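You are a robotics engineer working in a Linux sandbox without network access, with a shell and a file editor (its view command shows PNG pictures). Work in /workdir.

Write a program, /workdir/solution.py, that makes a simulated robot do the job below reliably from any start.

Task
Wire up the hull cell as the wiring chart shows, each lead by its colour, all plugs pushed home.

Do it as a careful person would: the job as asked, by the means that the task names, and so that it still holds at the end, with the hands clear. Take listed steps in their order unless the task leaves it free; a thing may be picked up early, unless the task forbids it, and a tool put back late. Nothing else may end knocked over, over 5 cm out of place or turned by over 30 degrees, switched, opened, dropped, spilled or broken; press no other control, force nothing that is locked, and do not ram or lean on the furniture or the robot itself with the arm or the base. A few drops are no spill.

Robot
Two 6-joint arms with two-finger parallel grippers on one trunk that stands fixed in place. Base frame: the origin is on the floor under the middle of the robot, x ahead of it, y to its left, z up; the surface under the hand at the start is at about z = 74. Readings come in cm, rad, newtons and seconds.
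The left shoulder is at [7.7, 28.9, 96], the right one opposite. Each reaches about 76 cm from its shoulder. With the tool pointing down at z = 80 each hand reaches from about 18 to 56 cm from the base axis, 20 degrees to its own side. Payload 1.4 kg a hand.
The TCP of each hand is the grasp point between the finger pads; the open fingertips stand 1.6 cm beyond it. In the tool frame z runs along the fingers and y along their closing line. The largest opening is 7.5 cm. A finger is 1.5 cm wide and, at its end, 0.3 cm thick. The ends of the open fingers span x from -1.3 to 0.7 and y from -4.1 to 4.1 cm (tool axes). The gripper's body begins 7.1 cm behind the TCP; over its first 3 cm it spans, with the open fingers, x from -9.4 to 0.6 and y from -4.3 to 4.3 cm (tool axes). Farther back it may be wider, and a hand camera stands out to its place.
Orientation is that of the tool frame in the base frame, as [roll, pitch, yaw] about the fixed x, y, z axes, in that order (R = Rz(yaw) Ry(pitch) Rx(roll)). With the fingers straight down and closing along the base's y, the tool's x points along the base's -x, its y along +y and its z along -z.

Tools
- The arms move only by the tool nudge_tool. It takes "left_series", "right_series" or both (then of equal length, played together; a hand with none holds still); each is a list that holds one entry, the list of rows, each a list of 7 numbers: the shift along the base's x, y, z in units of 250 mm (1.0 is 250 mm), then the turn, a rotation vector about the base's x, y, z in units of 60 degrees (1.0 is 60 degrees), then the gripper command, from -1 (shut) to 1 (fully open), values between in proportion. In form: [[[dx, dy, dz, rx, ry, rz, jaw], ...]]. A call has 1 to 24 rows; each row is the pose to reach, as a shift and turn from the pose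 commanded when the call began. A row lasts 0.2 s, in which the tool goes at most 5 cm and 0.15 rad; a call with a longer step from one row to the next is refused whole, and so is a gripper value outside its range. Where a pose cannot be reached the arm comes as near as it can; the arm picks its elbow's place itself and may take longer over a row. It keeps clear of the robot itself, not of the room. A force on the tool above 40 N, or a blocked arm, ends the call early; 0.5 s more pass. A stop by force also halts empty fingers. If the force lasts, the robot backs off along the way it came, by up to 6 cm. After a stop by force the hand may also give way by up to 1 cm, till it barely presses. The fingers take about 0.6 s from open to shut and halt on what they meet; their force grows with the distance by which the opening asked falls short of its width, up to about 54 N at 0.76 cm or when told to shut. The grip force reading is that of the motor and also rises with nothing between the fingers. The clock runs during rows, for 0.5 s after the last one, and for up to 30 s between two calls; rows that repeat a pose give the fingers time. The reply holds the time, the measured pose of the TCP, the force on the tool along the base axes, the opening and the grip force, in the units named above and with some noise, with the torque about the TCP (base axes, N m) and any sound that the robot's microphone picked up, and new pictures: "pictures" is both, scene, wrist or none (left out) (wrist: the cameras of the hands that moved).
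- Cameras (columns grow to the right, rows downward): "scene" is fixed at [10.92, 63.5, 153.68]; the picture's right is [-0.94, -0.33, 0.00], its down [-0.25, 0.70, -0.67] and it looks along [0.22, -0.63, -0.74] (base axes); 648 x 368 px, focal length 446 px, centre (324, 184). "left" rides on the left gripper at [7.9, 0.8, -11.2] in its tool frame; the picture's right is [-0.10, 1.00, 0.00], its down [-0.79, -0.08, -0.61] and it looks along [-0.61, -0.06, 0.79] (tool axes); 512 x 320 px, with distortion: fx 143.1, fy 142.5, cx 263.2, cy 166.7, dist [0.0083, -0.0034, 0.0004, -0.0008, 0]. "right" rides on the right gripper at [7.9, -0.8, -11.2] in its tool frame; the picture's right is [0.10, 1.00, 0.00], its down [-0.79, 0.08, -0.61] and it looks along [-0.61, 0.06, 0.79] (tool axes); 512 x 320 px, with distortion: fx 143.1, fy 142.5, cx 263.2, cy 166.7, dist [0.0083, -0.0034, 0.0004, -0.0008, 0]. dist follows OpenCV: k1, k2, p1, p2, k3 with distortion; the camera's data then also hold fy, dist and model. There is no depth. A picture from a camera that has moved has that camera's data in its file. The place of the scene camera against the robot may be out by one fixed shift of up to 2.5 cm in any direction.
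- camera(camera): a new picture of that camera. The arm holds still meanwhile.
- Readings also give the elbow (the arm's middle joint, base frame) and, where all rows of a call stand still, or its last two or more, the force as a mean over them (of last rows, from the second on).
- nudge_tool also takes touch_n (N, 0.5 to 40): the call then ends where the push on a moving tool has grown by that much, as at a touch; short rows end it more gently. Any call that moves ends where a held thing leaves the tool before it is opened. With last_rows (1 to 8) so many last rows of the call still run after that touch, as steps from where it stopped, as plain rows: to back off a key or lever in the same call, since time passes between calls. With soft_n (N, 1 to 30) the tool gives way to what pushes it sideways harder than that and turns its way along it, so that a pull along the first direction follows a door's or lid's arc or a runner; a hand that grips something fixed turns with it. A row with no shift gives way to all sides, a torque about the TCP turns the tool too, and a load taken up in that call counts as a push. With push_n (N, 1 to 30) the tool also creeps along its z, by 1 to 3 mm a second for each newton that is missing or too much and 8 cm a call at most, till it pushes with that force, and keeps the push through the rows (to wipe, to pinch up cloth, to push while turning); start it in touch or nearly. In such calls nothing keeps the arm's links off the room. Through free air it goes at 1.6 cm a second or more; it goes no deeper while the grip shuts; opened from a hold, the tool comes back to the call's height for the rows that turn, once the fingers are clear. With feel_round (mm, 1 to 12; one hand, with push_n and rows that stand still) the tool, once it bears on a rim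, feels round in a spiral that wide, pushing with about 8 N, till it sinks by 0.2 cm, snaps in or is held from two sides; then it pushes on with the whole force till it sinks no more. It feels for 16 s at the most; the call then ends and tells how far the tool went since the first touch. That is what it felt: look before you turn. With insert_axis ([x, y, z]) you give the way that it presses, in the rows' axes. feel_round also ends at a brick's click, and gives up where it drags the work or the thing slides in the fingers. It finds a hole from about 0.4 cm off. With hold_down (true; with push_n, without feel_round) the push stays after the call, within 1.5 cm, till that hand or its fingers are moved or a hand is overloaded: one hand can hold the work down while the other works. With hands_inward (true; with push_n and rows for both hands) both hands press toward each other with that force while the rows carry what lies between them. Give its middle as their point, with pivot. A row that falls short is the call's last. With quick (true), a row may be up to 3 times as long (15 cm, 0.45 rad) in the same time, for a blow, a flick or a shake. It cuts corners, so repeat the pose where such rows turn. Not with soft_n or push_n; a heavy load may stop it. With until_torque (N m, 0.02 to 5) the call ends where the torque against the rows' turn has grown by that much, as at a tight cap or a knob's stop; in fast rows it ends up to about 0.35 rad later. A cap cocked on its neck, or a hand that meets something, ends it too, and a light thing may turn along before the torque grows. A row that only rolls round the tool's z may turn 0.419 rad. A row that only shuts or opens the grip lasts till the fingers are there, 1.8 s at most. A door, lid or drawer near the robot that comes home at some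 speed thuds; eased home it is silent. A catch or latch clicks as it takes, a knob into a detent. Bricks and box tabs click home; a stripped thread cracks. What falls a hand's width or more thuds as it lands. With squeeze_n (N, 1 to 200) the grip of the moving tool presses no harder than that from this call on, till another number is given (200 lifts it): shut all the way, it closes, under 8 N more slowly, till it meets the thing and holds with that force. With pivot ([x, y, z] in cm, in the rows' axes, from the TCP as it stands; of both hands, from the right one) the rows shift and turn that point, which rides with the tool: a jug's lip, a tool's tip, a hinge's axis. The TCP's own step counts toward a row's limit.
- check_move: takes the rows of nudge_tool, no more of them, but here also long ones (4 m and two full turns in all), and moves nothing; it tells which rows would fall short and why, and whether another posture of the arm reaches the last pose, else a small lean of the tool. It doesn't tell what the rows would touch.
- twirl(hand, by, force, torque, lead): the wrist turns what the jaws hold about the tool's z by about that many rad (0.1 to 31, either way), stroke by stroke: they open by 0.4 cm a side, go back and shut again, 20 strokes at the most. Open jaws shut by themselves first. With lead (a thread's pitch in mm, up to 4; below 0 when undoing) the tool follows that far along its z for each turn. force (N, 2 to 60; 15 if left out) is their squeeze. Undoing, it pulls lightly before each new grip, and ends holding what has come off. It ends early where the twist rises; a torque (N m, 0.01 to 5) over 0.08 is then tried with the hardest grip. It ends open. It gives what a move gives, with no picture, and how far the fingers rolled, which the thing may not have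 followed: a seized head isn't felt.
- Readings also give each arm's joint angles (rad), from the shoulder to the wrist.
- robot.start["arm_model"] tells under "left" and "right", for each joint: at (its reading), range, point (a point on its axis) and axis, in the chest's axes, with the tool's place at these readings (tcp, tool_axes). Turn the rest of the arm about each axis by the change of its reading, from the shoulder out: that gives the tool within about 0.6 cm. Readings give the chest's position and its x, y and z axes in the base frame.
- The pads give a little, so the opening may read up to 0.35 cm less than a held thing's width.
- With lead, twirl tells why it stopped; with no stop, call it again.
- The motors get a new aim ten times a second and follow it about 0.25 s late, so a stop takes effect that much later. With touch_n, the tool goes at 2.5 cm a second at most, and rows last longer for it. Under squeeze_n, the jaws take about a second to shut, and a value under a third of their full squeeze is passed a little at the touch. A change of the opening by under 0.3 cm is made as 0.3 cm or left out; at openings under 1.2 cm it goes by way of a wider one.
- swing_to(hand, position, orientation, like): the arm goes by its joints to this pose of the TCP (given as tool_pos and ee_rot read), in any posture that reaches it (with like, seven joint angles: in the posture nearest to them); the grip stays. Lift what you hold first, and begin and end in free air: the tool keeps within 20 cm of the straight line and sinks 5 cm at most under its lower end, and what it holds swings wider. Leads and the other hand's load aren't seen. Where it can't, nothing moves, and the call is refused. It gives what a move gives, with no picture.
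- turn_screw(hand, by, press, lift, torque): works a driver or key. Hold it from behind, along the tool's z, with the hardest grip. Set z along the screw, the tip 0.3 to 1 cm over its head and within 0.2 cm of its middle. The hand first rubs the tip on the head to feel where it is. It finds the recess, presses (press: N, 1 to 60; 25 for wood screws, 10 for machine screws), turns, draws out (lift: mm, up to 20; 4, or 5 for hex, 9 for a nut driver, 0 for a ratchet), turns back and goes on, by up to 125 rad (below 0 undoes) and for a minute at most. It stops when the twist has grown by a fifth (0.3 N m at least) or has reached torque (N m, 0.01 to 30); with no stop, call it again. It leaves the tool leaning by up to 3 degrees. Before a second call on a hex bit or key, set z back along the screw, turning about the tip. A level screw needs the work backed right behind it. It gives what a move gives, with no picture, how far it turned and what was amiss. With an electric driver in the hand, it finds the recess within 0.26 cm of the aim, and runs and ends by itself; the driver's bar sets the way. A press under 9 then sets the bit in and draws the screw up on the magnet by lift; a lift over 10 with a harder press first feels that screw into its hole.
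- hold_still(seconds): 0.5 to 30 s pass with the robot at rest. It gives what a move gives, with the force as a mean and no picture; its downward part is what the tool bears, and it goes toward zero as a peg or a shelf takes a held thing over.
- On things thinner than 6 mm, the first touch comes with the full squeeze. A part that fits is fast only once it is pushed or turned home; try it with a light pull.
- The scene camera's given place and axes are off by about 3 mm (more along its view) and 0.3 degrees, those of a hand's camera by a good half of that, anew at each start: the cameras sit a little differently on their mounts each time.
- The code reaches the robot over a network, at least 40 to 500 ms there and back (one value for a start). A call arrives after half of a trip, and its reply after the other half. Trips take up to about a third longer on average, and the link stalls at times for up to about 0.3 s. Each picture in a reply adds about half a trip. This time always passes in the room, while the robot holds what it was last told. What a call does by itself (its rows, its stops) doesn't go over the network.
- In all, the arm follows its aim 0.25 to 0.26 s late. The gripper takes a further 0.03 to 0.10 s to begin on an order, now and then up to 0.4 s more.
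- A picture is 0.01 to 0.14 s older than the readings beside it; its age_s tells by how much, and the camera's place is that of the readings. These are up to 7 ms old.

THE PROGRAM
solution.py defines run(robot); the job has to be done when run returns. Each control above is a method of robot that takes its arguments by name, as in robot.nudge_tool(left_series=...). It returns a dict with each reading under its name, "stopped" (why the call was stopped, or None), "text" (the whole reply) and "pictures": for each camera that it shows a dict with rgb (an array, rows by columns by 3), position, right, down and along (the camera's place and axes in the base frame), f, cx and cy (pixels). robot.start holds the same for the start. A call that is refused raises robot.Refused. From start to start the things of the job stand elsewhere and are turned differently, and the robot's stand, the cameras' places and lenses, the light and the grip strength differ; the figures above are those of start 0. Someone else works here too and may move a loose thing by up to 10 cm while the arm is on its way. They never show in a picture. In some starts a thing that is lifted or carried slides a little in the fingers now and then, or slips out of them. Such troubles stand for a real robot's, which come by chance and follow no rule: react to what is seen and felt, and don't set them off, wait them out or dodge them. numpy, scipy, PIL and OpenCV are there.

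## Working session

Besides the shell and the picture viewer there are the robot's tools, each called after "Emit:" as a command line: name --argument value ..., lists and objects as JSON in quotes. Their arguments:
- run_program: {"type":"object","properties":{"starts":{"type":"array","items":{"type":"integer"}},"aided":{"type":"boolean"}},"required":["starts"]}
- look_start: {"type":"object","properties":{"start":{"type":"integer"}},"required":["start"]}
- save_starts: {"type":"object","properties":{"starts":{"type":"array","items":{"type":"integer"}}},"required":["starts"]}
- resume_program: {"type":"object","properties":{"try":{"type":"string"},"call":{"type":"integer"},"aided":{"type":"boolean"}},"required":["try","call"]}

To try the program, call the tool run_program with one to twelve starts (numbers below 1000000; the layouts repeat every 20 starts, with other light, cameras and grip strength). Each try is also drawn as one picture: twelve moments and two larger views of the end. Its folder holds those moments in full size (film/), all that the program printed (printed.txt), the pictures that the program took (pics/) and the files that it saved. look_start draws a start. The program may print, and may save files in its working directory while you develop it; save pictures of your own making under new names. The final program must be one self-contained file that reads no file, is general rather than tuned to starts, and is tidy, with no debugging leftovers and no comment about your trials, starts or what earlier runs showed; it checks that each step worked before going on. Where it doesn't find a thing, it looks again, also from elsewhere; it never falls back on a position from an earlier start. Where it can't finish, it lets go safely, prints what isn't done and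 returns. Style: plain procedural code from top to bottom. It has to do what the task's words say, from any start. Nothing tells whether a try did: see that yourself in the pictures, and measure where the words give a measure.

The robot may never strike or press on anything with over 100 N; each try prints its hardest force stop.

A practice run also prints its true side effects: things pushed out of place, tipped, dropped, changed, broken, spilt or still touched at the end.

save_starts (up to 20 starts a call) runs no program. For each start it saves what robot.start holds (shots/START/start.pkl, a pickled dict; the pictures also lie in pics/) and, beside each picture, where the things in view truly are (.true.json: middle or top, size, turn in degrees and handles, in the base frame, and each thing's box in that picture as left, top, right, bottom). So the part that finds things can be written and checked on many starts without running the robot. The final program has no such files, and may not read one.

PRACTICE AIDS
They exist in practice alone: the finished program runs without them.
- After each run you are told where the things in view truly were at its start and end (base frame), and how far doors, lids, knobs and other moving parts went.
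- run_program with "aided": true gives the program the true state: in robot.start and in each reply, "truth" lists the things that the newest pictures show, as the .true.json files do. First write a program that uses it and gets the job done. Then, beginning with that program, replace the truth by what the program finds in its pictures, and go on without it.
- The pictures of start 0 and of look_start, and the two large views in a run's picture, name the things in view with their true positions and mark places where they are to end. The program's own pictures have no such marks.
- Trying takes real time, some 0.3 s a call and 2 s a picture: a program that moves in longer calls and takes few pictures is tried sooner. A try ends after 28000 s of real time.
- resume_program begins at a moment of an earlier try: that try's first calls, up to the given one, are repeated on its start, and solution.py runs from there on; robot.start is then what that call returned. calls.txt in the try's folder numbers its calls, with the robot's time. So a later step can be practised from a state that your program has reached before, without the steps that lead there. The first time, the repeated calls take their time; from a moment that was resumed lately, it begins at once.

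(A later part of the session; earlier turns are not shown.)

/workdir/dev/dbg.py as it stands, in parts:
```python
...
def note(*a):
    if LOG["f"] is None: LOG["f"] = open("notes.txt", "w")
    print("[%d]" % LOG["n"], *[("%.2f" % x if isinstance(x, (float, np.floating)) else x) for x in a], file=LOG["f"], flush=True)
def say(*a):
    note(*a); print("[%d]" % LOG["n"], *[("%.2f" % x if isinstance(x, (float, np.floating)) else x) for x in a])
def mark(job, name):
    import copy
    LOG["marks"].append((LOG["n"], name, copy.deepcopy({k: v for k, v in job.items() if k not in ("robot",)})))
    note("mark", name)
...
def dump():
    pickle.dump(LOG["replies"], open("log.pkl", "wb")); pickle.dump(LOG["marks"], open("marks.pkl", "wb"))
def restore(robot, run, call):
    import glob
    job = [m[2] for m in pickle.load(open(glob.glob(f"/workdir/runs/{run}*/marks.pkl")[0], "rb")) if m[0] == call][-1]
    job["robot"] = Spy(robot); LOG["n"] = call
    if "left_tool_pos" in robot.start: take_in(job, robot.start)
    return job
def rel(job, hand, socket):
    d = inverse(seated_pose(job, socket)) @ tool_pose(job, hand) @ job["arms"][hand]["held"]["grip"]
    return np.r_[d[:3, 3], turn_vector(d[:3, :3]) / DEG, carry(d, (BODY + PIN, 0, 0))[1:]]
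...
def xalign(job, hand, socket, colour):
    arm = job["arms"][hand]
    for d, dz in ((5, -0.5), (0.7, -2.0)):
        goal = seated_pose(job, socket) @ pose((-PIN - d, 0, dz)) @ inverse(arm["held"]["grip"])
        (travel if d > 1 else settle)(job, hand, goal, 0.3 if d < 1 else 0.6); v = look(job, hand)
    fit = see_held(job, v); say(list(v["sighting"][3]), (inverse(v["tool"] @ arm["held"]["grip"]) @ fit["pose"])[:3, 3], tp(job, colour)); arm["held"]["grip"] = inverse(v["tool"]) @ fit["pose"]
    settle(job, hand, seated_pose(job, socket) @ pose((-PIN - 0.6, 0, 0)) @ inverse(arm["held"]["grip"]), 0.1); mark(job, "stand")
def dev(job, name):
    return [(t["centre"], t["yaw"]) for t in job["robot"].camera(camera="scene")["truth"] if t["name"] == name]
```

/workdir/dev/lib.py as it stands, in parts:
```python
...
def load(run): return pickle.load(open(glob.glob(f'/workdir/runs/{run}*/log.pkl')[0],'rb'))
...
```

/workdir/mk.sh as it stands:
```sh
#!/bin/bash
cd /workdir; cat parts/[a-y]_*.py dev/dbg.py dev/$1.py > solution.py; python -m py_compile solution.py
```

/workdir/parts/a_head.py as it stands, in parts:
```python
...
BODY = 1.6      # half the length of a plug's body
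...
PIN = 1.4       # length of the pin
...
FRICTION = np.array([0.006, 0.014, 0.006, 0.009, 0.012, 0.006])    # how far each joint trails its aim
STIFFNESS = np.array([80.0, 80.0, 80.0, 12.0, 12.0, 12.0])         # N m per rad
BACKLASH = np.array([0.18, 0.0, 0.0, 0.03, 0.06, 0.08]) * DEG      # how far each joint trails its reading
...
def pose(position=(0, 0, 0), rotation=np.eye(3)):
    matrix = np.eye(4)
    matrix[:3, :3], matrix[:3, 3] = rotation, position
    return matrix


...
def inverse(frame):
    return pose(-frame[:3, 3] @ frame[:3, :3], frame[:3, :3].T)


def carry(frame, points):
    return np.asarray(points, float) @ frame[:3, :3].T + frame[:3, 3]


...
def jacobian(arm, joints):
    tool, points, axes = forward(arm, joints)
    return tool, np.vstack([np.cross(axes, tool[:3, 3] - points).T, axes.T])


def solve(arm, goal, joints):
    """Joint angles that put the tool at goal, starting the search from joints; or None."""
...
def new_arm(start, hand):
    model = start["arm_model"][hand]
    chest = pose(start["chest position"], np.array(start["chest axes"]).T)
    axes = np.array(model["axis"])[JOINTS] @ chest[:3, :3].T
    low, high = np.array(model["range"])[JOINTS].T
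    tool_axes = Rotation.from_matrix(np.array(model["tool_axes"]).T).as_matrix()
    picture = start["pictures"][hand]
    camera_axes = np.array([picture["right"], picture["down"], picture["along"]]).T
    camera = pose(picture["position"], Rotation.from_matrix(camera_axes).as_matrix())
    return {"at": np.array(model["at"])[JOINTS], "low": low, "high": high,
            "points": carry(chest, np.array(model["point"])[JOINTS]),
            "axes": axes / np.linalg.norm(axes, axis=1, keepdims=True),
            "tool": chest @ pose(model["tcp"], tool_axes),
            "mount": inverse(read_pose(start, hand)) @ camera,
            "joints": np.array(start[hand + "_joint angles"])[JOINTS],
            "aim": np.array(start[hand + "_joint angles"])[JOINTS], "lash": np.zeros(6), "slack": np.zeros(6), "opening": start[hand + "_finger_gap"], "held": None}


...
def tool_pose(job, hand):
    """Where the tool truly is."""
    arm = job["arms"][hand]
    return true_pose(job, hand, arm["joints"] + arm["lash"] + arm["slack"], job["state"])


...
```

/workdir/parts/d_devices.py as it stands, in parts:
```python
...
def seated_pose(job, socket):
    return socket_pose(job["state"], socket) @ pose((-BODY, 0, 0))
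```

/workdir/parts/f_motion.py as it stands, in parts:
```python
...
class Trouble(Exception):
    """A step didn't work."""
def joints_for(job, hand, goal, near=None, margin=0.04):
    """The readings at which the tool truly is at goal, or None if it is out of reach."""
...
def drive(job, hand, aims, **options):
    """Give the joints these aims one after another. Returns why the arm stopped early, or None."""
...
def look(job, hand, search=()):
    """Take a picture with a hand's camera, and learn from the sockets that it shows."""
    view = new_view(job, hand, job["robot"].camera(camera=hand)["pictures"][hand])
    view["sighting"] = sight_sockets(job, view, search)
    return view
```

```bash
cd /workdir; cat parts/f_motion.py parts/g_survey.py parts/h_pick.py dev/dbg.py
```

```text
# ---------------------------------------------------------------- moving

class Trouble(Exception):
    """A step didn't work."""


def joints_for(job, hand, goal, near=None, margin=0.04):
    """The readings at which the tool truly is at goal, or None if it is out of reach."""
    arm, errors = job["arms"][hand], job["state"][arm_part(hand)]
    offsets = errors[:6] + arm["slack"]
    if near is None:
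        away = goal[:3, 3] - 15 * goal[:3, 2] - arm["points"][0]
        near = np.array([-SIDE[hand] * np.arctan2(away[1], away[0]), 0.6, 1.2, 0.6, np.pi / 2, 0]) - offsets
    joints = solve(arm, shifted(goal, -errors[6:]), near + offsets)
    if joints is None or (joints - offsets < arm["low"] + margin).any() or (joints - offsets > arm["high"] - margin).any():
        return None
    return joints - offsets


def pose_at(job, hand, joints):
    return true_pose(job, hand, joints + job["arms"][hand]["slack"], job["state"])


def hand_points(gap):
    """Points all over the fingers, the gripper's body, the wrist and the camera, in the tool frame."""
    shares = np.linspace(0, 1, 6)[:, None]
    fingers = [a + shares * (b - a) for part in finger_shape(gap) for a, b in itertools.combinations(part, 2)]
    body = list(itertools.product(np.linspace(-9.4, 0.6, 5), np.linspace(-4.6, 4.6, 5), (-7.1, -10.1)))
    wrist = [circle(z, 3.8, 8)[:, ::-1] - (4.4, 0, 0) for z in (-13, -17, -21)]
    camera = list(itertools.product((4.5, 7.2, 9.9), (-2, 0, 2), (-10.3, -13.3)))
    return np.vstack(fingers + [body, camera] + wrist)


def obstacles(job, hand):
    """Boxes that a hand has to keep out of."""
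    plugs = [(seated_pose(job, socket), (-BODY - SLEEVE - 1, -HALF, -HALF), (BODY, HALF, HALF))
             for socket in job["plugged"]]
    other = (tool_pose(job, OTHER[hand]), (-10, -5, -24), (10, 5, 2))
    return device_boxes(job) + plugs + [SLAB, other]


def clearance(tool, points, boxes):
    return min(box_distance(carry(tool, points), box).min() for box in boxes)


def line_to(job, hand, start, goal, joints, margin=0.02):
    """Joint angles along a straight line of the tool, or None."""
    step = difference(goal, start)
    count = int(max(np.linalg.norm(step[:3]) / 2, np.linalg.norm(step[3:]) / 0.1)) + 1
    path = []
    for share in np.arange(1, count + 1) / count:
        joints = joints_for(job, hand, between(start, goal, share), joints, margin)
        if joints is None:
            return None
        path.append(joints)
    return path


def sweep_to(job, hand, start, goal):
    """Joint angles along a straight line of the joints."""
    count = int(np.abs(goal - start).sum() / 0.08) + 1
    return list(start + (goal - start) * (np.arange(1, count + 1) / count)[:, None])


def route(job, hand, goal):
    """A short path to goal that keeps clear of everything known and doesn't stretch the held lead."""
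    arm, start = job["arms"][hand], tool_pose(job, hand)
    end = joints_for(job, hand, goal, margin=0.02)
    if end is None:
        return None
    points, boxes, held = hand_points(arm["gap"]), obstacles(job, hand), arm["held"]
    if held:
        points = np.vstack([points, carry(held["grip"], [(x, 0, -HALF) for x in (-BODY, BODY, BODY + PIN)])])
    ends = [(frame[:3, 3], clearance(frame, points, boxes), carry(frame, points)[:, 2].min() - TABLE)
            for frame in (start, goal)]

    def is_clear(path):
        for joints in path or []:
            tool = pose_at(job, hand, joints)
            gain = [0.15 * np.linalg.norm(tool[:3, 3] - place) - 0.2 for place, _, _ in ends]
            if clearance(tool, points, boxes) < min(2.0, ends[0][1] + gain[0], ends[1][1] + gain[1]):
                return False
            if carry(tool, points)[:, 2].min() - TABLE < min(3.0, ends[0][2] + gain[0], ends[1][2] + gain[1]):
                return False
            if held and held["anchor"] is not None:
                if np.linalg.norm(tool[:3, 3] - held["anchor"]) > max(held["range"], *(
                        np.linalg.norm(place - held["anchor"]) + 1 for place, _, _ in ends)):
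                    return False
        return path is not None

    path = line_to(job, hand, start, goal, arm["joints"])
    if is_clear(path):
        return path
    for height, inward in itertools.product((0, 84, 88, 93, 99, 105), (0, 0.5, 1)):
        ways = [shifted(frame, (inward * (30 - frame[0, 3]), 0, max(height - frame[2, 3], 0))) for frame in (start, goal)]
        rise = line_to(job, hand, start, ways[0], arm["joints"], 0)
        fall = line_to(job, hand, goal, ways[1], end, 0)
        if is_clear(rise) and is_clear(fall):
            for across in (line_to(job, hand, *ways, rise[-1]), sweep_to(job, hand, rise[-1], fall[-1])):
                if is_clear(across):
                    return rise + across + fall[::-1] + [end]
    return None


def nudge(job, hand, steps, **options):
    """Send rows given as shifts and rotation vectors from the pose now commanded."""
    jaw = job["arms"][hand]["opening"] / 3.75 - 1
    rows = [[*map(float, step[:3] / 25), *map(float, step[3:] / (60 * DEG)), float(np.clip(jaw, -1, 1))] for step in steps]
    take_in(job, job["robot"].nudge_tool(**{hand + "_series": [rows]}, **options))
    return job["reply"]["stopped"]


def drive(job, hand, aims, **options):
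    """Give the joints these aims one after another. Returns why the arm stopped early, or None."""
    arm = job["arms"][hand]
    rows, frames = [arm["aim"]], [forward(arm, arm["aim"])[0]]
    for aim in aims + aims[-1:]:
        step, last = difference(forward(arm, aim)[0], frames[-1]), rows[-1]
        count = int(max(np.linalg.norm(step[:3]) / 4.5, np.linalg.norm(step[3:]) / 0.135)) + 1
        rows += [last + (aim - last) * k / count for k in range(1, count + 1)]
        frames += [forward(arm, row)[0] for row in rows[-count:]]
    for first in range(0, len(rows) - 1, 24):
        stopped = nudge(job, hand, [difference(frame, frames[first]) for frame in frames[first + 1:first + 25]], **options)
        if stopped:
            arm["aim"] = arm["joints"]
            return stopped
    arm["aim"] = aims[-1]
    return None


def follow(job, hand, path, pressing=False, **options):
    """Run along joint angles; each joint is aimed past its goal by what friction and play will take."""
    arm = job["arms"][hand]
    aims, joints, lead = [], arm["joints"] + arm["lash"], arm["aim"] - arm["joints"] - arm["lash"]
    for goal in path:
        moves = (np.abs(goal - joints) > 0.0015) | (np.abs(lead) > 2 * (FRICTION + BACKLASH))
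        lead = np.where(moves, np.sign(goal - joints) * (FRICTION + BACKLASH), lead)
        joints = np.where(moves, goal, joints)
        aims.append(joints + lead)
    before = arm["joints"], arm["aim"]
    stopped = drive(job, hand, aims, **options)
    note("lag", hand, (arm["aim"] - before[1]) * 1e3, (arm["joints"] - before[0]) * 1e3, (arm["aim"] - arm["joints"]) * 1e3)
    if not pressing:
        arm["aim"] = arm["joints"] + np.clip(arm["aim"] - arm["joints"], -1.5 * FRICTION, 1.5 * FRICTION)
    return stopped


def settle(job, hand, goal, tolerance, **options):
    """Go straight to a nearby goal, and correct till the tool is within tolerance of it."""
    for attempt in range(6):
        error = difference(goal, tool_pose(job, hand))
        note("settle", hand, attempt, error[:3], error[3:] / DEG)
        if np.linalg.norm(error[:3]) < tolerance and np.linalg.norm(error[3:]) < max(0.1 * tolerance, 0.025):
            break
        path = line_to(job, hand, tool_pose(job, hand), goal, job["arms"][hand]["joints"], 0)
        if path is None:
            raise Trouble("a pose is out of reach")
        if follow(job, hand, path, **options):
            raise Trouble("the arm met something")


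def travel(job, hand, goal, tolerance=1.5):
    path = route(job, hand, goal)
    if path is None:
        raise Trouble("there is no clear way")
    if follow(job, hand, path):
        raise Trouble("the arm met something")
    settle(job, hand, goal, tolerance)


def set_fingers(job, hand, opening):
    job["arms"][hand]["opening"] = opening
    nudge(job, hand, [np.zeros(6)] * 3)


def look(job, hand, search=()):
    """Take a picture with a hand's camera, and learn from the sockets that it shows."""
    view = new_view(job, hand, job["robot"].camera(camera=hand)["pictures"][hand])
    view["sighting"] = sight_sockets(job, view, search)
    return view


# ---------------------------------------------------------------- getting to know the bench

def park(job, hand):
    travel(job, hand, hand_pose((27, 44 * SIDE[hand], 101), -20 * DEG * SIDE[hand]), 3)


def take_turn(job, hand):
    """Clear the bench for one hand."""
    if SIDE[OTHER[hand]] * tool_pose(job, OTHER[hand])[1, 3] < 40:
        park(job, OTHER[hand])


def survey(job):
    """Find the devices, and by the sight of their sockets from many postures how the arms truly stand."""
    prior, covariance, sightings = job["state"].copy(), job["covariance"], []
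    for hand in HANDS:
        side = SIDE[hand]
        take_turn(job, hand)
        for x, y, z, yaw, tilt in ((30, 12, 94, 0, 45), (32, -10, 94, -10, 40), (32, 0, 96, -30, 25),
                                   (34, 16, 94, 25, 35), (35, 14, 85, -25, 45), (35, -6, 85, 0, 45),
                                   (32, -14, 88, -55, 40)):
            try:
                travel(job, hand, hand_pose((x, y * side, z), yaw * side * DEG, tilt * DEG))
            except Trouble as trouble:
                note("survey", trouble)
                continue
            sightings.append(look(job, hand, DEVICES)["sighting"])
    if len(job["found"]) < len(DEVICES):
        raise Trouble("a device is not to be seen")
    absorb(job, sightings, np.r_[prior[:18], job["state"][18:]], covariance)


def go_and_see(job, hand, spot, turns=(0, 25, -25, 50, -50)):
    """Look down at a spot on the table from the first of some directions that the hand can take."""
    away = spot - job["arms"][hand]["points"][0]
    for swing, (tilt, short, height) in itertools.product(turns, ((5, 0, 88), (20, 3, 88), (35, 6, 90), (35, 12, 92))):
        yaw = np.arctan2(away[1], away[0]) + swing * DEG
        goal = hand_pose((spot[0] - short * np.cos(yaw), spot[1] - short * np.sin(yaw), height), yaw, tilt * DEG)
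        if joints_for(job, hand, goal) is not None and clearance(goal, hand_points(7.5), obstacles(job, hand)) > 2.5:
            travel(job, hand, goal)
            return look(job, hand)
    raise Trouble("a spot can't be looked at")


# ---------------------------------------------------------------- picking a plug up

def grasp_pose(plug, tilt, lean, opening, ahead):
    """The tool's pose with the fingertips on the table, astride a plug whose middle lies ahead of the TCP."""
    yaw = heading(plug)
    tool = hand_pose(plug[:3, 3], yaw, tilt, lean)
    lowest = carry(tool, np.vstack(finger_shape(opening)))[:, 2].min()
    up = turn((0, 0, yaw)) @ turn((lean, 0, 0))[:, 2]
    return shifted(tool, up * (TABLE - lowest) / up[2] - ahead * np.array([np.cos(yaw), np.sin(yaw), 0]))


def see_held(job, view):
    held = job["arms"][view["hand"]]["held"]
    fit = fit_plug(view, held["colour"], view["tool"] @ held["grip"], (0.1, 0.25, 0.25, 0.02, 0.06, 0.02), [])
    return fit


# ---------------------------------------------------------------- debugging
import pickle, time, traceback, sys
np.set_printoptions(precision=2, suppress=True, linewidth=220)
LOG = {"f": None, "n": 0, "replies": [], "job": None, "marks": []}
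def note(*a):
    if LOG["f"] is None: LOG["f"] = open("notes.txt", "w")
    print("[%d]" % LOG["n"], *[("%.2f" % x if isinstance(x, (float, np.floating)) else x) for x in a], file=LOG["f"], flush=True)
def say(*a):
    note(*a); print("[%d]" % LOG["n"], *[("%.2f" % x if isinstance(x, (float, np.floating)) else x) for x in a])
def mark(job, name):
    import copy
    LOG["marks"].append((LOG["n"], name, copy.deepcopy({k: v for k, v in job.items() if k not in ("robot",)})))
    note("mark", name)
class Spy:
    def __init__(self, robot): self.r = robot; self.start = robot.start; self.Refused = robot.Refused; LOG["replies"].append(("start", {}, dict(robot.start)))
    def __getattr__(self, name):
        def call(**kw):
            r = getattr(self.r, name)(**kw); LOG["n"] += 1
            LOG["replies"].append((name, kw, dict(r)))
            if name == "nudge_tool":
                h = "left" if "left_series" in kw else "right"
                note("   ", h[0], len(kw[h + "_series"][0]), {k: v for k, v in kw.items() if "series" not in k} or "", "t", r["time"], r[h + "_tool_pos"], "F", r[h + "_ft_force"], "M", r[h + "_moment"], "gap", r[h + "_finger_gap"], r[h + "_grip_force"], r["stopped"] or "")
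            return r
        return call
def dump():
    pickle.dump(LOG["replies"], open("log.pkl", "wb")); pickle.dump(LOG["marks"], open("marks.pkl", "wb"))
def restore(robot, run, call):
    import glob
    job = [m[2] for m in pickle.load(open(glob.glob(f"/workdir/runs/{run}*/marks.pkl")[0], "rb")) if m[0] == call][-1]
    job["robot"] = Spy(robot); LOG["n"] = call
    if "left_tool_pos" in robot.start: take_in(job, robot.start)
    return job
def rel(job, hand, socket):
    d = inverse(seated_pose(job, socket)) @ tool_pose(job, hand) @ job["arms"][hand]["held"]["grip"]
    return np.r_[d[:3, 3], turn_vector(d[:3, :3]) / DEG, carry(d, (BODY + PIN, 0, 0))[1:]]
def tp(job, c, z=76, cam="scene"):
    r = job["robot"].camera(camera=cam)
    return [(t["centre"], t.get("tilt")) for t in r["truth"] if t["name"] == c + " plug" and t["centre"][2] > z]
def xpush(job, hand, socket, forces, off=(0, 0), quiet=False):
    arm = job["arms"][hand]; seat = seated_pose(job, socket); axis = seat[:3, 0]; grip = arm["held"]["grip"]
    K = np.array([80, 80, 80, 20, 15, 15.]); out = []
    for f in forces:
        depth = rel(job, hand, socket)[0]
        goal = seat @ pose((max(depth + 0.2, -1.1), *off)) @ inverse(grip)
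        q = joints_for(job, hand, goal, arm["joints"])
        tool, J = jacobian(arm, q)
        lever = carry(tool @ grip, (BODY, 0, 0)) - tool[:3, 3]
        tau = J.T @ np.r_[axis * f / 100, np.cross(lever, axis * f) / 100]
        way = np.sign(np.linalg.solve(J, np.r_[axis, 0, 0, 0]))
        drive(job, hand, [q + tau / K + way * FRICTION * 0.7])
        r = job["reply"]; out.append(rel(job, hand, socket))
        (note if quiet else say)(f, out[-1], r[hand + "_ft_force"], r["stopped"] or "", r.get("heard", ""))
        if r.get("heard"): break
    return np.array(out)
def grab(job, hand, colour, near, tilt=46 * DEG, lean=0.0, opening=3.5, ahead=1.9):
    arm = job["arms"][hand]
    take_turn(job, hand)
    v = go_and_see(job, hand, np.r_[near, 74.7]); plug = plugs_in(job, v, colour, np.r_[near, 74.7])[0]; say(plug["pose"][:3, 3], heading(plug["pose"]) / DEG, plug["share"])
    for fw, up, spread in ((3, 9, (0.6, 0.6, 0.15, 0.03, 0.04, 0.2)), (0, 2, (0.15, 0.6, 0.4, 0.03, 0.04, 0.1))):
        travel(job, hand, shifted(grasp_pose(plug["pose"], tilt, lean, opening, ahead - fw), (0, 0, up)), 0.5)
        v = look(job, hand)
        s, f = match_plug(v, colour, np.r_[plug["pose"][:2, 3], 74.7], heading(plug["pose"]) + np.arange(-20, 21, 10) * DEG, hand_covers(v))
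        if up < 3: say("  matched", f[:3, 3]); f = plug["pose"]
        plug = fit_plug(v, colour, f, spread, hand_covers(v)); say(s, plug["pose"][:3, 3], heading(plug["pose"]) / DEG, plug["share"], plug["doubt"])
    goal = grasp_pose(plug["pose"], tilt, lean, opening, ahead)
    arm["opening"] = opening
    settle(job, hand, shifted(goal, (0, 0, 1.0)), 0.25)
    follow(job, hand, line_to(job, hand, tool_pose(job, hand), shifted(goal, (0, 0, -0.3)), arm["joints"]), True)
    say("down", difference(goal, tool_pose(job, hand)))
    look(job, hand)
    set_fingers(job, hand, 0); say("gap", arm["gap"])
    tool = tool_pose(job, hand)
    grip = inverse(grasp_pose(plug["pose"], tilt, lean, opening, (plug["pose"][:3, 3] - tool[:3, 3]) @ plug["pose"][:3, 0])) @ flat_pose(*plug["pose"][:2, 3], 74.7, heading(plug["pose"]))
    arm["held"] = {"colour": colour, "grip": grip, "anchor": None}
    look(job, hand)
    settle(job, hand, shifted(goal, (0, 0, 6)), 0.8)
    v = look(job, hand); fit = see_held(job, v)
    arm["held"]["grip"] = inverse(v["tool"]) @ fit["pose"]; say("held", (inverse(grip) @ arm["held"]["grip"])[:3, 3], fit["share"], fit["doubt"], arm["gap"]); mark(job, "held")
def xalign(job, hand, socket, colour):
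    arm = job["arms"][hand]
    for d, dz in ((5, -0.5), (0.7, -2.0)):
        goal = seated_pose(job, socket) @ pose((-PIN - d, 0, dz)) @ inverse(arm["held"]["grip"])
        (travel if d > 1 else settle)(job, hand, goal, 0.3 if d < 1 else 0.6); v = look(job, hand)
    fit = see_held(job, v); say(list(v["sighting"][3]), (inverse(v["tool"] @ arm["held"]["grip"]) @ fit["pose"])[:3, 3], tp(job, colour)); arm["held"]["grip"] = inverse(v["tool"]) @ fit["pose"]
    settle(job, hand, seated_pose(job, socket) @ pose((-PIN - 0.6, 0, 0)) @ inverse(arm["held"]["grip"]), 0.1); mark(job, "stand")
def dev(job, name):
    return [(t["centre"], t["yaw"]) for t in job["robot"].camera(camera="scene")["truth"] if t["name"] == name]
```

View /workdir/start0/pics/000_scene.png

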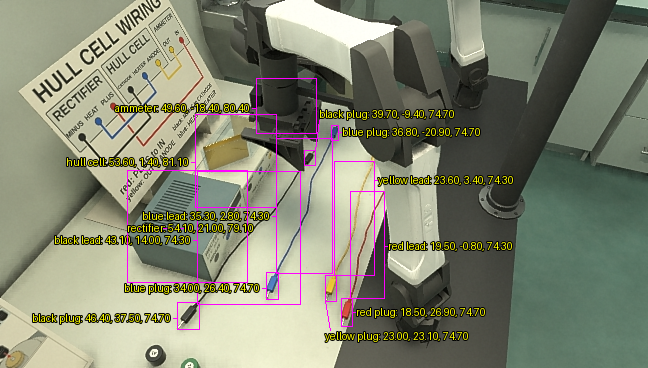

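```bash
cd /workdir; cat dev/lib.py dev/mont.py dev/x3.py dev/x2.py dev/t10.py; ls runs/018_start0 runs/015_start0 runs/015_start0/pics shots/0 shots/0/pics; python -c "
import json;print(json.dumps(json.load(open('shots/0/pics/000_scene.true.json')))[:5000])" 2>&1 | head -50
```

```text
import glob,pickle,sys,types,numpy as np,cv2
np.set_printoptions(precision=2,suppress=True,linewidth=200)
src=''.join(open(f).read() for f in sorted(glob.glob('/workdir/parts/[a-y]_*.py')))
def note(*a):pass
exec(compile(src,'parts','exec'),globals())
def load(run): return pickle.load(open(glob.glob(f'/workdir/runs/{run}*/log.pkl')[0],'rb'))
def job_of(start): return new_job(types.SimpleNamespace(start=start))
def shot(i): return pickle.load(open(f'/workdir/shots/{i}/start.pkl','rb'))
def draw(view,polys,pts=(),box=None,s=5,size=50,gamma=.8):
    P=np.vstack(polys) if len(polys) else None
    if box is None:c=P.mean(0).astype(int);box=(c[0]-size,c[1]-size*3//4,c[0]+size,c[1]+size*3//4)
    x0,y0,x1,y1=box
    a=cv2.copyMakeBorder(view['lens']['rgb'][...,::-1].copy(),200,200,200,200,0)[y0+200:y1+200,x0+200:x1+200]
    a=cv2.resize((255*(a/255.)**gamma).astype(np.uint8),None,fx=s,fy=s,interpolation=cv2.INTER_CUBIC)
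    for p in polys:cv2.polylines(a,[np.round(((p-[x0,y0]+.5)*s-.5)*8).astype(np.int32)],True,(0,255,0),1,cv2.LINE_AA,3)
    for p in pts:cv2.circle(a,tuple(np.round((p-[x0,y0]+.5)*s-.5).astype(int).tolist()),1,(255,0,255),-1)
    return np.ascontiguousarray(a[::-1,::-1])
def label(a,t):cv2.putText(a,t,(3,13),0,.45,(255,0,255),1);return a
def sheet(ims,cols,f='/workdir/tmp/a.png'):
    ims=list(ims)
    while len(ims)%cols:ims.append(ims[0]*0)
    cv2.imwrite(f,np.vstack([np.hstack(ims[i:i+cols]) for i in range(0,len(ims),cols)]))
from kin import things
FACE={'rectifier':8,'hull cell':6,'ammeter':5.5}
def true_device(t):
    a=np.radians(t['yaw']+90);return np.array([t['centre'][0]-FACE[t['name']]*np.cos(a),t['centre'][1]-FACE[t['name']]*np.sin(a),wrapped(a)])
def true_plugs(T):
    out=[]
    for t in T:
        if 'plug' in t['name']:
            c=t['name'].split()[0];ld=[l for l in T if l['name']==c+' lead']
            if not ld:continue
            e=min(np.array(ld[0]['corners']),key=lambda e:np.linalg.norm(e-t['centre']));d=np.array(t['centre'])-e;d/=np.linalg.norm(d)
            out.append((c,np.array(t['centre'])-.1*d,d))
    return out
import sys,cv2,numpy as np
# mont.py out scale cols crop(x0,y0,x1,y1|-) flip files...
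out,sc,cols,crop,flip=sys.argv[1:6];sc=float(sc);cols=int(cols)
ims=[]
for f in sys.argv[6:]:
    a=cv2.imread(f)
    if crop!='-':
        x0,y0,x1,y1=map(int,crop.split(','));a=a[y0:y1,x0:x1]
    if flip=='1':a=a[::-1,::-1]
    a=cv2.resize(np.ascontiguousarray(a),None,fx=sc,fy=sc,interpolation=cv2.INTER_CUBIC)
    cv2.putText(a,f.split('/')[-1][:-4],(3,14),0,.5,(255,0,255),1)
    ims.append(a)
H=max(a.shape[0] for a in ims);W=max(a.shape[1] for a in ims)
ims=[cv2.copyMakeBorder(a,0,H-a.shape[0],0,W-a.shape[1],0) for a in ims]
while len(ims)%cols:ims.append(ims[0]*0)
cv2.imwrite(out,np.vstack([np.hstack(ims[i:i+cols]) for i in range(0,len(ims),cols)]))
def run(robot):
    job = restore(robot, "014", 62)
    try:
        hand, colour, socket = "left", "blue", "HEAT"; arm = job["arms"][hand]
        rng = np.random.default_rng(0); grip = arm["held"]["grip"]; seat = seated_pose(job, socket)
        settle(job, hand, seat @ pose((-5, 0, 0)) @ inverse(grip), 1)
        def err(goal): return carry(inverse(goal @ grip) @ tool_pose(job, hand) @ grip, (3, 0, 0))[1:]
        def shake(centre, amps):
            rows = [centre + a * FRICTION for a in amps] + [centre]
            f0 = forward(arm, arm["aim"])[0]
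            nudge(job, hand, [difference(forward(arm, r)[0], f0) for r in rows], quick=True); arm["aim"] = centre
        pats = {"2row": np.repeat(np.linspace(1.8, 0.5, 11) * (-1) ** np.arange(11), 2), "1row": np.linspace(2.6, 0.6, 22) * (-1) ** np.arange(22), "1row short": np.linspace(2.6, 0.6, 10) * (-1) ** np.arange(10)}
        for name, amps in pats.items():
            E = []; bias = np.zeros(6); B = []
            for k in range(9):
                goal = seat @ pose((-5 + rng.uniform(-.5, .5), *rng.uniform(-.5, .5, 2))) @ inverse(grip)
                q = joints_for(job, hand, goal, arm["joints"])
                shake(q + bias, amps); arm["lash"] = np.zeros(6); B.append(arm["aim"] - arm["joints"]); bias = np.mean(B, 0); E.append(err(goal))
            say(name, np.array(E).T.round(2).tolist(), "bias", np.mean(B, 0) * 1e3, np.std(B, 0) * 1e3)
    except Exception: say(traceback.format_exc())
    finally: dump()
def grab(job, hand, colour, near, tilt=46 * DEG, lean=0.0, opening=3.5, ahead=1.9):
    arm = job["arms"][hand]
    take_turn(job, hand)
    v = go_and_see(job, hand, np.r_[near, 74.7]); plug = plugs_in(job, v, colour, np.r_[near, 74.7])[0]; say(plug["pose"][:3, 3], heading(plug["pose"]) / DEG, plug["share"])
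    for fw, up, spread in ((3, 9, (0.6, 0.6, 0.15, 0.03, 0.04, 0.2)), (0, 2, (0.15, 0.6, 0.4, 0.03, 0.04, 0.1))):
        travel(job, hand, shifted(grasp_pose(plug["pose"], tilt, lean, opening, ahead - fw), (0, 0, up)), 0.5)
        v = look(job, hand)
        s, f = match_plug(v, colour, np.r_[plug["pose"][:2, 3], 74.7], heading(plug["pose"]) + np.arange(-20, 21, 10) * DEG, hand_covers(v))
        if up < 3: say("  matched", f[:3, 3]); f = plug["pose"]
        plug = fit_plug(v, colour, f, spread, hand_covers(v)); say(s, plug["pose"][:3, 3], heading(plug["pose"]) / DEG, plug["share"], plug["doubt"])
    goal = grasp_pose(plug["pose"], tilt, lean, opening, ahead)
    arm["opening"] = opening
    settle(job, hand, shifted(goal, (0, 0, 1.0)), 0.25)
    follow(job, hand, line_to(job, hand, tool_pose(job, hand), shifted(goal, (0, 0, -0.3)), arm["joints"]), True)
    say("down", difference(goal, tool_pose(job, hand)))
    look(job, hand)
    set_fingers(job, hand, 0); say("gap", arm["gap"])
    tool = tool_pose(job, hand)
    grip = inverse(grasp_pose(plug["pose"], tilt, lean, opening, (plug["pose"][:3, 3] - tool[:3, 3]) @ plug["pose"][:3, 0])) @ flat_pose(*plug["pose"][:2, 3], 74.7, heading(plug["pose"]))
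    arm["held"] = {"colour": colour, "grip": grip, "anchor": None}
    look(job, hand)
    settle(job, hand, shifted(goal, (0, 0, 6)), 0.8)
    v = look(job, hand); fit = see_held(job, v)
    arm["held"]["grip"] = inverse(v["tool"]) @ fit["pose"]; say("held", (inverse(grip) @ arm["held"]["grip"])[:3, 3], fit["share"], fit["doubt"], arm["gap"]); mark(job, "held")
def run(robot):
    job = new_job(Spy(robot))
    try:
        survey(job); mark(job, "surveyed"); say(job["state"][18:])
        hand, colour, socket = "left", "blue", "HEAT"
        grab(job, hand, colour, (36.8, -20.9)); arm = job["arms"][hand]
        for d, dz in ((6, 0), (0.8, -1.7), (0.8, 0)):
            goal = seated_pose(job, socket) @ pose((-PIN - d, 0, dz)) @ inverse(arm["held"]["grip"])
            (travel if d > 1 else settle)(job, hand, goal, 0.15 if d < 1 else 0.6); v = look(job, hand); fit = see_held(job, v)
            say(d, dz, list(v["sighting"][3]), (inverse(seated_pose(job, socket)) @ fit["pose"])[:3, 3], (inverse(v["tool"] @ arm["held"]["grip"]) @ fit["pose"])[:3, 3], tp(job, colour)); mark(job, "stand")
    except Exception: say(traceback.format_exc())
    finally: dump()
import lib,time
from lib import *
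rows=[];FIT=[]
for st in (0,1,4,7):
    L=load(f'004_start{st}');job=job_of(L[0][1]);T={t['name']:t for t in things(st)};TP=true_plugs(things(st))
    for rep in (0,1):
      k=0
      for t,r in L[1:]:
        take_in(job,r)
        if not r.get('pictures'):continue
        k+=1
        if rep==0 and (k-1)%19 not in (0,2,4,6,7):continue
        if rep==1 and (k-1)%19 not in (0,2,5,8,9,10,11,13,14,16,17,18):continue
        h=t;v=new_view(job,h,r['pictures'][h]);sight_sockets(job,v,DEVICES if rep==0 else ())
        if rep==0:continue
        # gauge: map estimated frame to truth
        A=np.array([job['state'][device_part(d)][:2] for d in DEVICES]);B=np.array([true_device(T[d])[:2] for d in DEVICES])
        a,b=A-A.mean(0),B-B.mean(0);th=np.arctan2(np.cross(np.c_[a,[0]*3],np.c_[b,[0]*3])[:,2].sum(),(a*b).sum());G=flat_pose(*B.mean(0),0,th)@flat_pose(*-A.mean(0),0,0)
        for c in CHART:
            N=[];lib.note=lambda *a:N.append(a);t0=time.time();plugs_in(job,v,c);dt=time.time()-t0
            for n in N:
                X=carry(G,n[6]['pose'][:3,3] if n[6] else n[2]);tp=min([p for p in TP if p[0]==c],key=lambda p:np.linalg.norm(p[1]-X))
                ok=np.linalg.norm(tp[1]-X)<2.5
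                e=np.r_[(X-tp[1])@tp[2],(X-tp[1])@np.cross([0,0,1],tp[2]),X[2]-74.7,wrapped(heading(n[6]['pose'])+th-np.arctan2(tp[2][1],tp[2][0]))/DEG] if n[6] else np.zeros(4)
                rows.append((st,k,c,ok,n[3],n[4] or 0,n[5] or 0,np.linalg.norm(X-v['camera'][:3,3]),e,X,dt))
                if ok and n[6]:FIT.append((v,c,n[6]))
pickle.dump((rows,[f for f in FIT if np.linalg.norm(f[2]['pose'][:3,3]-f[0]['camera'][:3,3])<19]),open('../tmp/rows.pkl','wb'))
good=[r for r in rows if r[3]];bad=[r for r in rows if not r[3]]
print(len(good),len(bad),'time',np.mean([r[-1] for r in rows]))
for c in CHART:
    g=[r for r in good if r[2]==c];print(c,len(g),'score',np.percentile([r[4] for r in g],(2,10,50)),'share',np.percentile([r[5] for r in g],(2,10,50)),'cord',np.percentile([r[6] for r in g],(2,10,50)))
acc=lambda r:r[5]>.5 and r[6]>.3
for lo,hi in ((0,20),(20,30),(30,40),(40,55)):
    E=np.array([r[8] for r in good if acc(r) and lo<r[7]<hi]);print(lo,len(E),'of',len([r for r in good if lo<r[7]<hi]),np.median(E,0),np.percentile(np.abs(E),90,axis=0),'flips',(np.abs(E[:,3])>40).sum())
print('false accepted')
for r in bad:
    if acc(r):print(r[:3],np.array(r[4:8]),r[9])
runs/015_start0:
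calls.txt
film
film.png
log.pkl
marks.pkl
notes.txt
pics
printed.txt
solution.py

runs/015_start0/pics:
078_scene.json
078_scene.png
082_scene.json
082_scene.png
086_scene.json
086_scene.png
089_scene.json
089_scene.png
092_scene.json
092_scene.png
093_left.json
093_left.png

runs/018_start0:
calls.txt
film
film.png
log.pkl
marks.pkl
notes.txt
pics
printed.txt
solution.py

shots/0:
pics
start.pkl

shots/0/pics:
000_left.json
000_left.png
000_left.true.json
000_right.json
000_right.png
000_right.true.json
000_scene.json
000_scene.png
000_scene.true.json
{"time_s": 0.0, "things": [{"name": "red lead", "centre": [19.5, -0.8, 74.3], "corners": [[20.1, -25.8, 74.7], [20.1, -25.8, 74.7], [18.6, 24.2, 74.7], [18.6, 24.2, 74.7]], "top_z": 74.7, "box": [350, 191, 384, 298]}, {"name": "red plug", "centre": [18.5, 26.9, 74.7], "size": [1.4, 1.4, 5.8], "yaw": 66.0, "tilt": 90, "foot_top_z": [74.0, 75.4], "box": [341, 298, 352, 326]}, {"name": "red plug", "centre": [20.2, -28.5, 74.7], "size": [1.4, 1.4, 5.8], "yaw": 100.0, "tilt": 90, "foot_top_z": [74.0, 75.4]}, {"name": "yellow lead", "centre": [23.6, 3.4, 74.3], "corners": [[24.2, -13.6, 74.7], [24.2, -13.6, 74.7], [23.0, 20.4, 74.7], [23.0, 20.4, 74.7]], "top_z": 74.7, "box": [334, 161, 374, 275]}, {"name": "yellow plug", "centre": [23.0, 23.1, 74.7], "size": [1.4, 1.4, 5.8], "yaw": 125.0, "tilt": 90, "foot_top_z": [74.0, 75.4], "box": [325, 275, 336, 301]}, {"name": "yellow plug", "centre": [24.3, -16.3, 74.7], "size": [1.4, 1.4, 5.8], "yaw": 102.0, "tilt": 90, "foot_top_z": [74.0, 75.4]}, {"name": "black lead", "centre": [43.1, 14.0, 74.3], "corners": [[40.1, -6.8, 74.7], [46.0, 34.8, 74.7], [46.0, 34.8, 74.7], [40.1, -6.8, 74.7]], "top_z": 74.7, "box": [197, 171, 300, 304]}, {"name": "black plug", "centre": [46.4, 37.5, 74.7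], "size": [1.4, 1.4, 5.8], "yaw": 7.0, "tilt": 90, "foot_top_z": [74.0, 75.4], "box": [177, 302, 199, 329]}, {"name": "black plug", "centre": [39.7, -9.4, 74.7], "size": [1.4, 1.4, 5.8], "yaw": 56.0, "tilt": 90, "foot_top_z": [74.0, 75.4], "box": [304, 150, 315, 165]}, {"name": "blue lead", "centre": [35.3, 2.8, 74.3], "corners": [[36.6, -18.2, 74.7], [36.6, -18.2, 74.7], [34.2, 23.7, 74.7], [34.2, 23.7, 74.7]], "top_z": 74.7, "box": [276, 138, 332, 273]}, {"name": "blue plug", "centre": [34.0, 26.4, 74.7], "size": [1.4, 1.4, 5.8], "yaw": 97.0, "tilt": 90, "foot_top_z": [74.0, 75.4], "box": [266, 272, 278, 299]}, {"name": "blue plug", "centre": [36.8, -20.9, 74.7], "size": [1.4, 1.4, 5.8], "yaw": 95.0, "tilt": 90, "foot_top_z": [74.0, 75.4], "box": [331, 125, 338, 140]}, {"name": "ammeter", "centre": [49.6, -18.4, 80.4], "size": [12.5, 11.0, 12.8], "yaw": -106.0, "tilt": 0, "foot_top_z": [74.0, 86.8], "box": [256, 78, 316, 133]}, {"name": "rectifier", "centre": [54.1, 21.0, 79.1], "size": [18.0, 16.0, 10.3], "yaw": -87.0, "tilt": 0, "foot_top_z": [74.0, 84.3], "box": [127, 170, 247, 282]}, {"name": "hull cell", "centre": [53.6, 1.4, 81.1], "size": [17.0, 12.0, 14.2], "yaw": -91.0, "tilt": 0, "foot_top_z": [74.0, 88.2], "box": [195, 114, 276, 207]}, {"name": "green specimen", "centre": [33.5, 46.0, 75.2], "size": [3.0, 3.0, 2.4], "yaw": 58.0, "tilt": 0, "foot_top_z": [74.0, 76.4]}]}
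```

```bash
cd /workdir; sed -i 's/STIFFNESS = np.array(\[80.0, 80.0, 80.0, 12.0, 12.0, 12.0\])/STIFFNESS = np.array([80.0, 80.0, 80.0, 20.0, 15.0, 15.0])/' parts/a_head.py
cat > dev/x4.py <<'EOF'
def run(robot):
    job = restore(robot, "014", 62)
    try:
        hand, colour, socket = "left", "blue", "HEAT"; arm = job["arms"][hand]
        xalign(job, hand, socket, colour)
        grip = arm["held"]["grip"]; seat = seated_pose(job, socket); axis = seat[:3, 0]
        def qat(p): return joints_for(job, hand, seat @ pose(p) @ inverse(grip), arm["joints"], 0)
        def load(force):
            tool, J = jacobian(arm, arm["joints"]); lever = carry(tool @ grip, (BODY + PIN, 0, 0)) - tool[:3, 3]
            return J.T @ np.r_[force, np.cross(lever, force)] / 100 / STIFFNESS
        def tip(): r = rel(job, hand, socket); return np.r_[r[0], r[6:]]
        bias = np.zeros(6); B = []
        def centre(p):
            nonlocal bias
            q = qat(p); drive(job, hand, [q + bias + a * FRICTION for a in np.linspace(2.6, 0.6, 10) * (-1) ** np.arange(10)] + [q + bias])
            B.append(arm["aim"] - arm["joints"]); bias = np.mean(B[-4:], 0)
        def push(f, off):
            q = qat((max(tip()[0] + 0.2, -1.1), *off)); way = np.sign(qat((0, *off)) - qat((-1, *off)))
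            drive(job, hand, [q + bias + load(axis * f) + 0.7 * way * FRICTION])
        def A(off): push(1, off)
        def Bd(off):
            drive(job, hand, [qat((min(-1.9 + 0.06 * k, -1.1), *off)) + bias + load(axis * 0.15 * max(k - 12, 0)) + 2.2 * FRICTION * (-1) ** k for k in range(22)])
        def spiral(off, press, rub, rmax):
            aims = []; last = arm["joints"]
            for k in range(23):
                a = k * np.pi / 3; r = rmax * (k + 2) / 25
                q = qat((-1.15, off[0] + r * np.cos(a), off[1] + r * np.sin(a)))
                aims.append(q + bias + load(seat[:3, :3] @ (press, -rub * np.sin(a), rub * np.cos(a))) + FRICTION * np.sign(q - last)); last = q
            drive(job, hand, aims)
        strategies = {"A": A, "B": Bd, "C1": lambda o: spiral(o, 1, 1, 0.4), "C2": lambda o: spiral(o, 2, 2, 0.5)}
        for _ in range(2): centre((-2.1, 0, 0))
        for name, f in strategies.items():
            out = []
            for off in ((0, 0), (0, 0), (0.3, 0), (0, 0.3), (-0.3, 0), (0, -0.3), (0.35, 0.35), (-0.35, -0.35)):
                centre((-2.0, *off)); t0 = tip(); f(off); t1 = tip(); push(8, off); t2 = tip()
                note(name, off, t0, t1, t2); out.append("%.1f/%.1f(%.2f,%.2f)" % (t1[0], t2[0], *t1[1:]))
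                q = qat((-2.3, *t2[1:])); drive(job, hand, [q + bias + FRICTION * np.sign(q - arm["joints"])])
                if tip()[0] < -1.6: continue
                drive(job, hand, [q + bias + load(-axis * 8)]); note("pull", tip())
            say(name, *out)
        v = look(job, hand); say(dev(job, "rectifier"), bias * 1e3)
    except Exception: say(traceback.format_exc())
    finally: dump()
EOF
./mk.sh x4
```

```text
(no output)
```

Emit:
resume_program --try "014_start0" --call 62 --aided true

```text
start 0: the program ran to its end; ended at 415 s after 143 calls; force stops 0; side effects: hc blue lead b is still touched; picture: runs/019_start0/film.png
truly, at the start (base frame, cm): red lead middle [19.5, -0.8, 74.3]; red plug middle [18.5, 26.9, 74.7], turned 66.0 degrees; red plug middle [20.2, -28.5, 74.7], turned 100.0 degrees; yellow lead middle [23.6, 3.4, 74.3]; yellow plug middle [23.0, 23.1, 74.7], turned 125.0 degrees; yellow plug middle [24.3, -16.3, 74.7], turned 102.0 degrees; black lead middle [43.1, 14.0, 74.3]; black plug middle [46.4, 37.5, 74.7], turned 7.0 degrees; black plug middle [39.7, -9.4, 74.7], turned 56.0 degrees; blue lead middle [35.3, 2.8, 74.3]; blue plug middle [34.0, 26.4, 74.7], turned 97.0 degrees; blue plug middle [36.8, -20.9, 74.7], turned 95.0 degrees; ammeter middle [49.6, -18.4, 80.4], turned -106.0 degrees; rectifier middle [54.1, 21.0, 79.1], turned -87.0 degrees; hull cell middle [53.6, 1.4, 81.1], turned -91.0 degrees; green specimen middle [33.5, 46.0, 75.2], turned 58.0 degrees
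truly, at the end (base frame, cm): red lead middle [19.4, -0.8, 74.3]; red plug middle [18.5, 26.9, 74.7], turned 27.0 degrees; red plug middle [20.2, -28.5, 74.7], turned 100.0 degrees; yellow lead middle [22.1, 3.4, 74.3]; yellow plug middle [21.7, 22.8, 74.7], turned -153.0 degrees; yellow plug middle [24.4, -16.1, 74.7], turned 108.0 degrees; black lead middle [43.1, 14.0, 74.3]; black plug middle [46.4, 37.5, 74.7], turned 27.0 degrees; black plug middle [39.7, -9.4, 74.7], turned 68.0 degrees; blue lead middle [28.2, 19.5, 74.8]; blue plug middle [35.2, 31.9, 74.7], turned 94.0 degrees; blue plug middle [42.3, 20.1, 77.2], turned 169.0 degrees; rectifier middle [54.1, 21.0, 79.1], turned -87.0 degrees; hull cell middle [53.6, 1.4, 81.1], turned -91.0 degrees; green specimen middle [40.5, 46.0, 75.2], turned -53.0 degrees; green specimen middle [33.5, 46.0, 75.2], turned 58.0 degrees
[67] ['MINUS', 'PLUS', 'CATHODE', 'HEATER', 'ANODE'] [-0.02 -0.   -0.  ] [([42.5, 20.5, 76.3], 91)]
[107] A -1.2/-0.9(-0.01,-0.06) -1.2/-1.0(-0.06,-0.00) -1.1/-0.7(0.04,0.01) -1.4/-1.2(-0.22,0.21) -1.4/-1.2(-0.26,-0.19) -1.1/-0.7(0.03,-0.01) -1.4/-1.2(0.28,0.31) -1.4/-1.2(-0.46,-0.51)
[139] B -1.1/-0.9(-0.02,0.21) -1.3/-1.3(-0.04,-0.26) -1.3/-1.2(0.56,-0.01) -1.0/-0.9(0.04,0.18) -1.0/-0.7(-0.03,0.15) -1.3/-1.2(-0.07,-0.24) -1.3/-1.2(0.62,0.29) -1.3/-1.2(-0.34,-0.29)
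[171] C1 -1.2/-0.8(0.04,-0.09) -1.2/-0.8(-0.00,-0.12) -1.2/-0.9(0.10,-0.11) -1.3/-0.8(0.02,-0.12) -1.4/-1.2(-0.33,-0.76) -1.4/-1.2(0.13,-1.06) -1.2/-0.8(0.10,-0.08) -1.4/-1.2(-0.33,-0.96)
[203] C2 -1.4/-1.2(0.19,-0.52) -1.4/-1.2(0.18,-0.80) -1.4/-1.2(0.15,-0.32) -1.4/-1.2(0.08,-0.61) -1.4/-1.2(-0.03,-0.99) -1.1/-1.0(0.03,-0.22) -1.2/-0.9(0.13,-0.10) -1.4/-1.2(-0.06,-1.12)
[205] [([54.1, 21.0, 79.1], -87.0)] [ 0.35  6.4  -1.11  3.99 -3.09  3.06]
```

```bash
cd /workdir; cat > parts/i_insert.py <<'EOF'
# ---------------------------------------------------------------- pushing a plug home

def plug_joints(job, hand, socket, place):
    """The readings at which the held plug lies along the socket's axis, at place from its seat."""
    arm = job["arms"][hand]
    joints = joints_for(job, hand, seated_pose(job, socket) @ pose(place) @ inverse(arm["held"]["grip"]), arm["joints"], 0)
    if joints is None:
        raise Trouble("the socket is out of reach")
    return joints


def pin_place(job, hand, socket):
    """How far the held plug's pin is from where it is when seated, in the device's axes."""
    plug = inverse(seated_pose(job, socket)) @ tool_pose(job, hand) @ job["arms"][hand]["held"]["grip"]
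    return carry(plug, (BODY + PIN, 0, 0)) - (BODY + PIN, 0, 0)


def shake_to(job, hand, joints):
    """Go to joints with a dying shake, which frees them of friction and shows how far the load drags them."""
    arm = job["arms"][hand]
    middle = joints + arm["droop"]
    drive(job, hand, [middle + size * FRICTION for size in np.linspace(2.6, 0.6, 10) * (-1) ** np.arange(10)] + [middle])
    arm["droop"] = arm["droop"] + 0.6 * (joints - arm["joints"])


def press(job, hand, socket, across, force):
    """Aim the joints so that they give way to just that force on the pin and the plug stays straight."""
    arm, seat = job["arms"][hand], seated_pose(job, socket)
    depth = max(pin_place(job, hand, socket)[0] + 0.2 * np.sign(force[0]), 0.3 - PIN)
    joints = plug_joints(job, hand, socket, (depth, *across))
    tool, slope = jacobian(arm, joints)
    force, lever = seat[:3, :3] @ force, carry(tool @ arm["held"]["grip"], (BODY, 0, 0)) - tool[:3, 3]
    way = np.sign(np.linalg.solve(slope, np.r_[seat[:3, 0], 0, 0, 0]))
    torque = slope.T @ np.r_[force, np.cross(lever, force)] / 100
    drive(job, hand, [joints + arm["droop"] + torque / STIFFNESS + 0.7 * way * FRICTION])
    return pin_place(job, hand, socket)
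EOF
sed -i 's/"lash": np.zeros(6), "slack": np.zeros(6), "opening"/"lash": np.zeros(6), "slack": np.zeros(6),\n            "droop": np.zeros(6), "opening"/' parts/a_head.py
cat > dev/x5.py <<'EOF'
def run(robot):
    job = restore(robot, "017", 60)
    try:
        hand, colour, socket = "right", "yellow", "OUT"; arm = job["arms"][hand]; arm["droop"] = np.zeros(6)
        say(arm["joints"], dev(job, "ammeter"))
        for down in DOWNS:
          xalign(job, hand, socket, colour)
          for _ in range(2): shake_to(job, hand, plug_joints(job, hand, socket, (-2.1, 0, 0)))
          for k in range(6):
            shake_to(job, hand, plug_joints(job, hand, socket, (-2.0, 0, 0)))
            P = [press(job, hand, socket, (0, 0), (f, 0, 0)) for f in (1, 5, 10)]; say(*P)
            if P[-1][0] - P[0][0] > 0.35: break
            drive(job, hand, [plug_joints(job, hand, socket, (-2.3, 0, 0)) + arm["droop"]])
          across = P[0][1:]
          for f in range(12, 29, 2):
            p = press(job, hand, socket, across, (f, 0, -down)); r = job["reply"]
            say(f, rel(job, hand, socket), r[hand + "_ft_force"], r.get("heard", ""), dev(job, "ammeter"))
            if r.get("heard") or p[0] > 1.5: break
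          mark(job, "in")
    except Exception: say(traceback.format_exc())
    finally: dump()
DOWNS = (0,)
EOF
./mk.sh x5; python - <<'EOF'
import pickle
for m in pickle.load(open('/workdir/runs/017_start0/marks.pkl','rb')): print(m[0],m[1],[ (h,a['held'] and a['held']['colour']) for h,a in m[2]['arms'].items()])
EOF
```

```text
48 held [('left', 'yellow'), ('right', None)]
60 stand [('left', 'yellow'), ('right', None)]
```

Emit:
resume_program --try "017_start0" --call 60 --aided true

```text
start 0: the program ran to its end; ended at 93 s after 1 calls; force stops 1, the hardest at 40 N; side effects: hc yellow lead b is still touched; picture: runs/020_start0/film.png
truly, at the start (base frame, cm): red lead middle [19.5, -0.8, 74.3]; red plug middle [18.5, 26.9, 74.7], turned 66.0 degrees; red plug middle [20.2, -28.5, 74.7], turned 100.0 degrees; yellow lead middle [23.6, 3.4, 74.3]; yellow plug middle [23.0, 23.1, 74.7], turned 125.0 degrees; yellow plug middle [24.3, -16.3, 74.7], turned 102.0 degrees; black lead middle [43.1, 14.0, 74.3]; black plug middle [46.4, 37.5, 74.7], turned 7.0 degrees; black plug middle [39.7, -9.4, 74.7], turned 56.0 degrees; blue lead middle [35.3, 2.8, 74.3]; blue plug middle [34.0, 26.4, 74.7], turned 97.0 degrees; blue plug middle [36.8, -20.9, 74.7], turned 95.0 degrees; ammeter middle [49.6, -18.4, 80.4], turned -106.0 degrees; rectifier middle [54.1, 21.0, 79.1], turned -87.0 degrees; hull cell middle [53.6, 1.4, 81.1], turned -91.0 degrees; green specimen middle [33.5, 46.0, 75.2], turned 58.0 degrees
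truly, at the end (base frame, cm): red lead middle [19.5, -0.8, 74.3]; red plug middle [18.5, 26.9, 74.7], turned 66.0 degrees; red plug middle [20.2, -28.5, 74.7], turned 100.0 degrees; yellow lead middle [28.5, 0.0, 75.2]; yellow plug middle [22.8, 18.3, 74.7], turned 40.0 degrees; yellow plug middle [41.5, -13.0, 77.8], turned -170.0 degrees; black lead middle [43.1, 14.0, 74.3]; black plug middle [46.4, 37.5, 74.7], turned 7.0 degrees; black plug middle [39.7, -9.4, 74.7], turned 56.0 degrees; blue lead middle [35.3, 2.8, 74.3]; blue plug middle [34.0, 26.4, 74.7], turned 97.0 degrees; blue plug middle [36.8, -20.9, 74.7], turned 95.0 degrees; ammeter middle [49.6, -18.4, 80.4], turned -106.0 degrees; hull cell middle [53.6, 1.4, 81.1], turned -91.0 degrees; rectifier middle [54.1, 21.0, 79.1], turned -87.0 degrees; wiring chart middle [73.0, 3.4, 91.8], turned -89.0 degrees
[61] [-0.46  0.03  1.69  1.4   1.57 -0.74] [([49.6, -18.4, 80.4], -106.0)]
[61] Traceback (most recent call last):
  File "solution.py", line 1000, in run
    xalign(job, hand, socket, colour)
    ~~~~~~^^^^^^^^^^^^^^^^^^^^^^^^^^^
  File "solution.py", line 988, in xalign
    goal = seated_pose(job, socket) @ pose((-PIN - d, 0, dz)) @ inverse(arm["held"]["grip"])
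                                                                        ~~~~~~~~~~~^^^^^^^^
TypeError: 'NoneType' object is not subscriptable
```

```bash
cd /workdir; sed -i 's/hand, colour, socket = "right", "yellow", "OUT"/hand, colour, socket = "left", "yellow", "OUT"/' dev/x5.py; ./mk.sh x5
```

```text
(no output)
```

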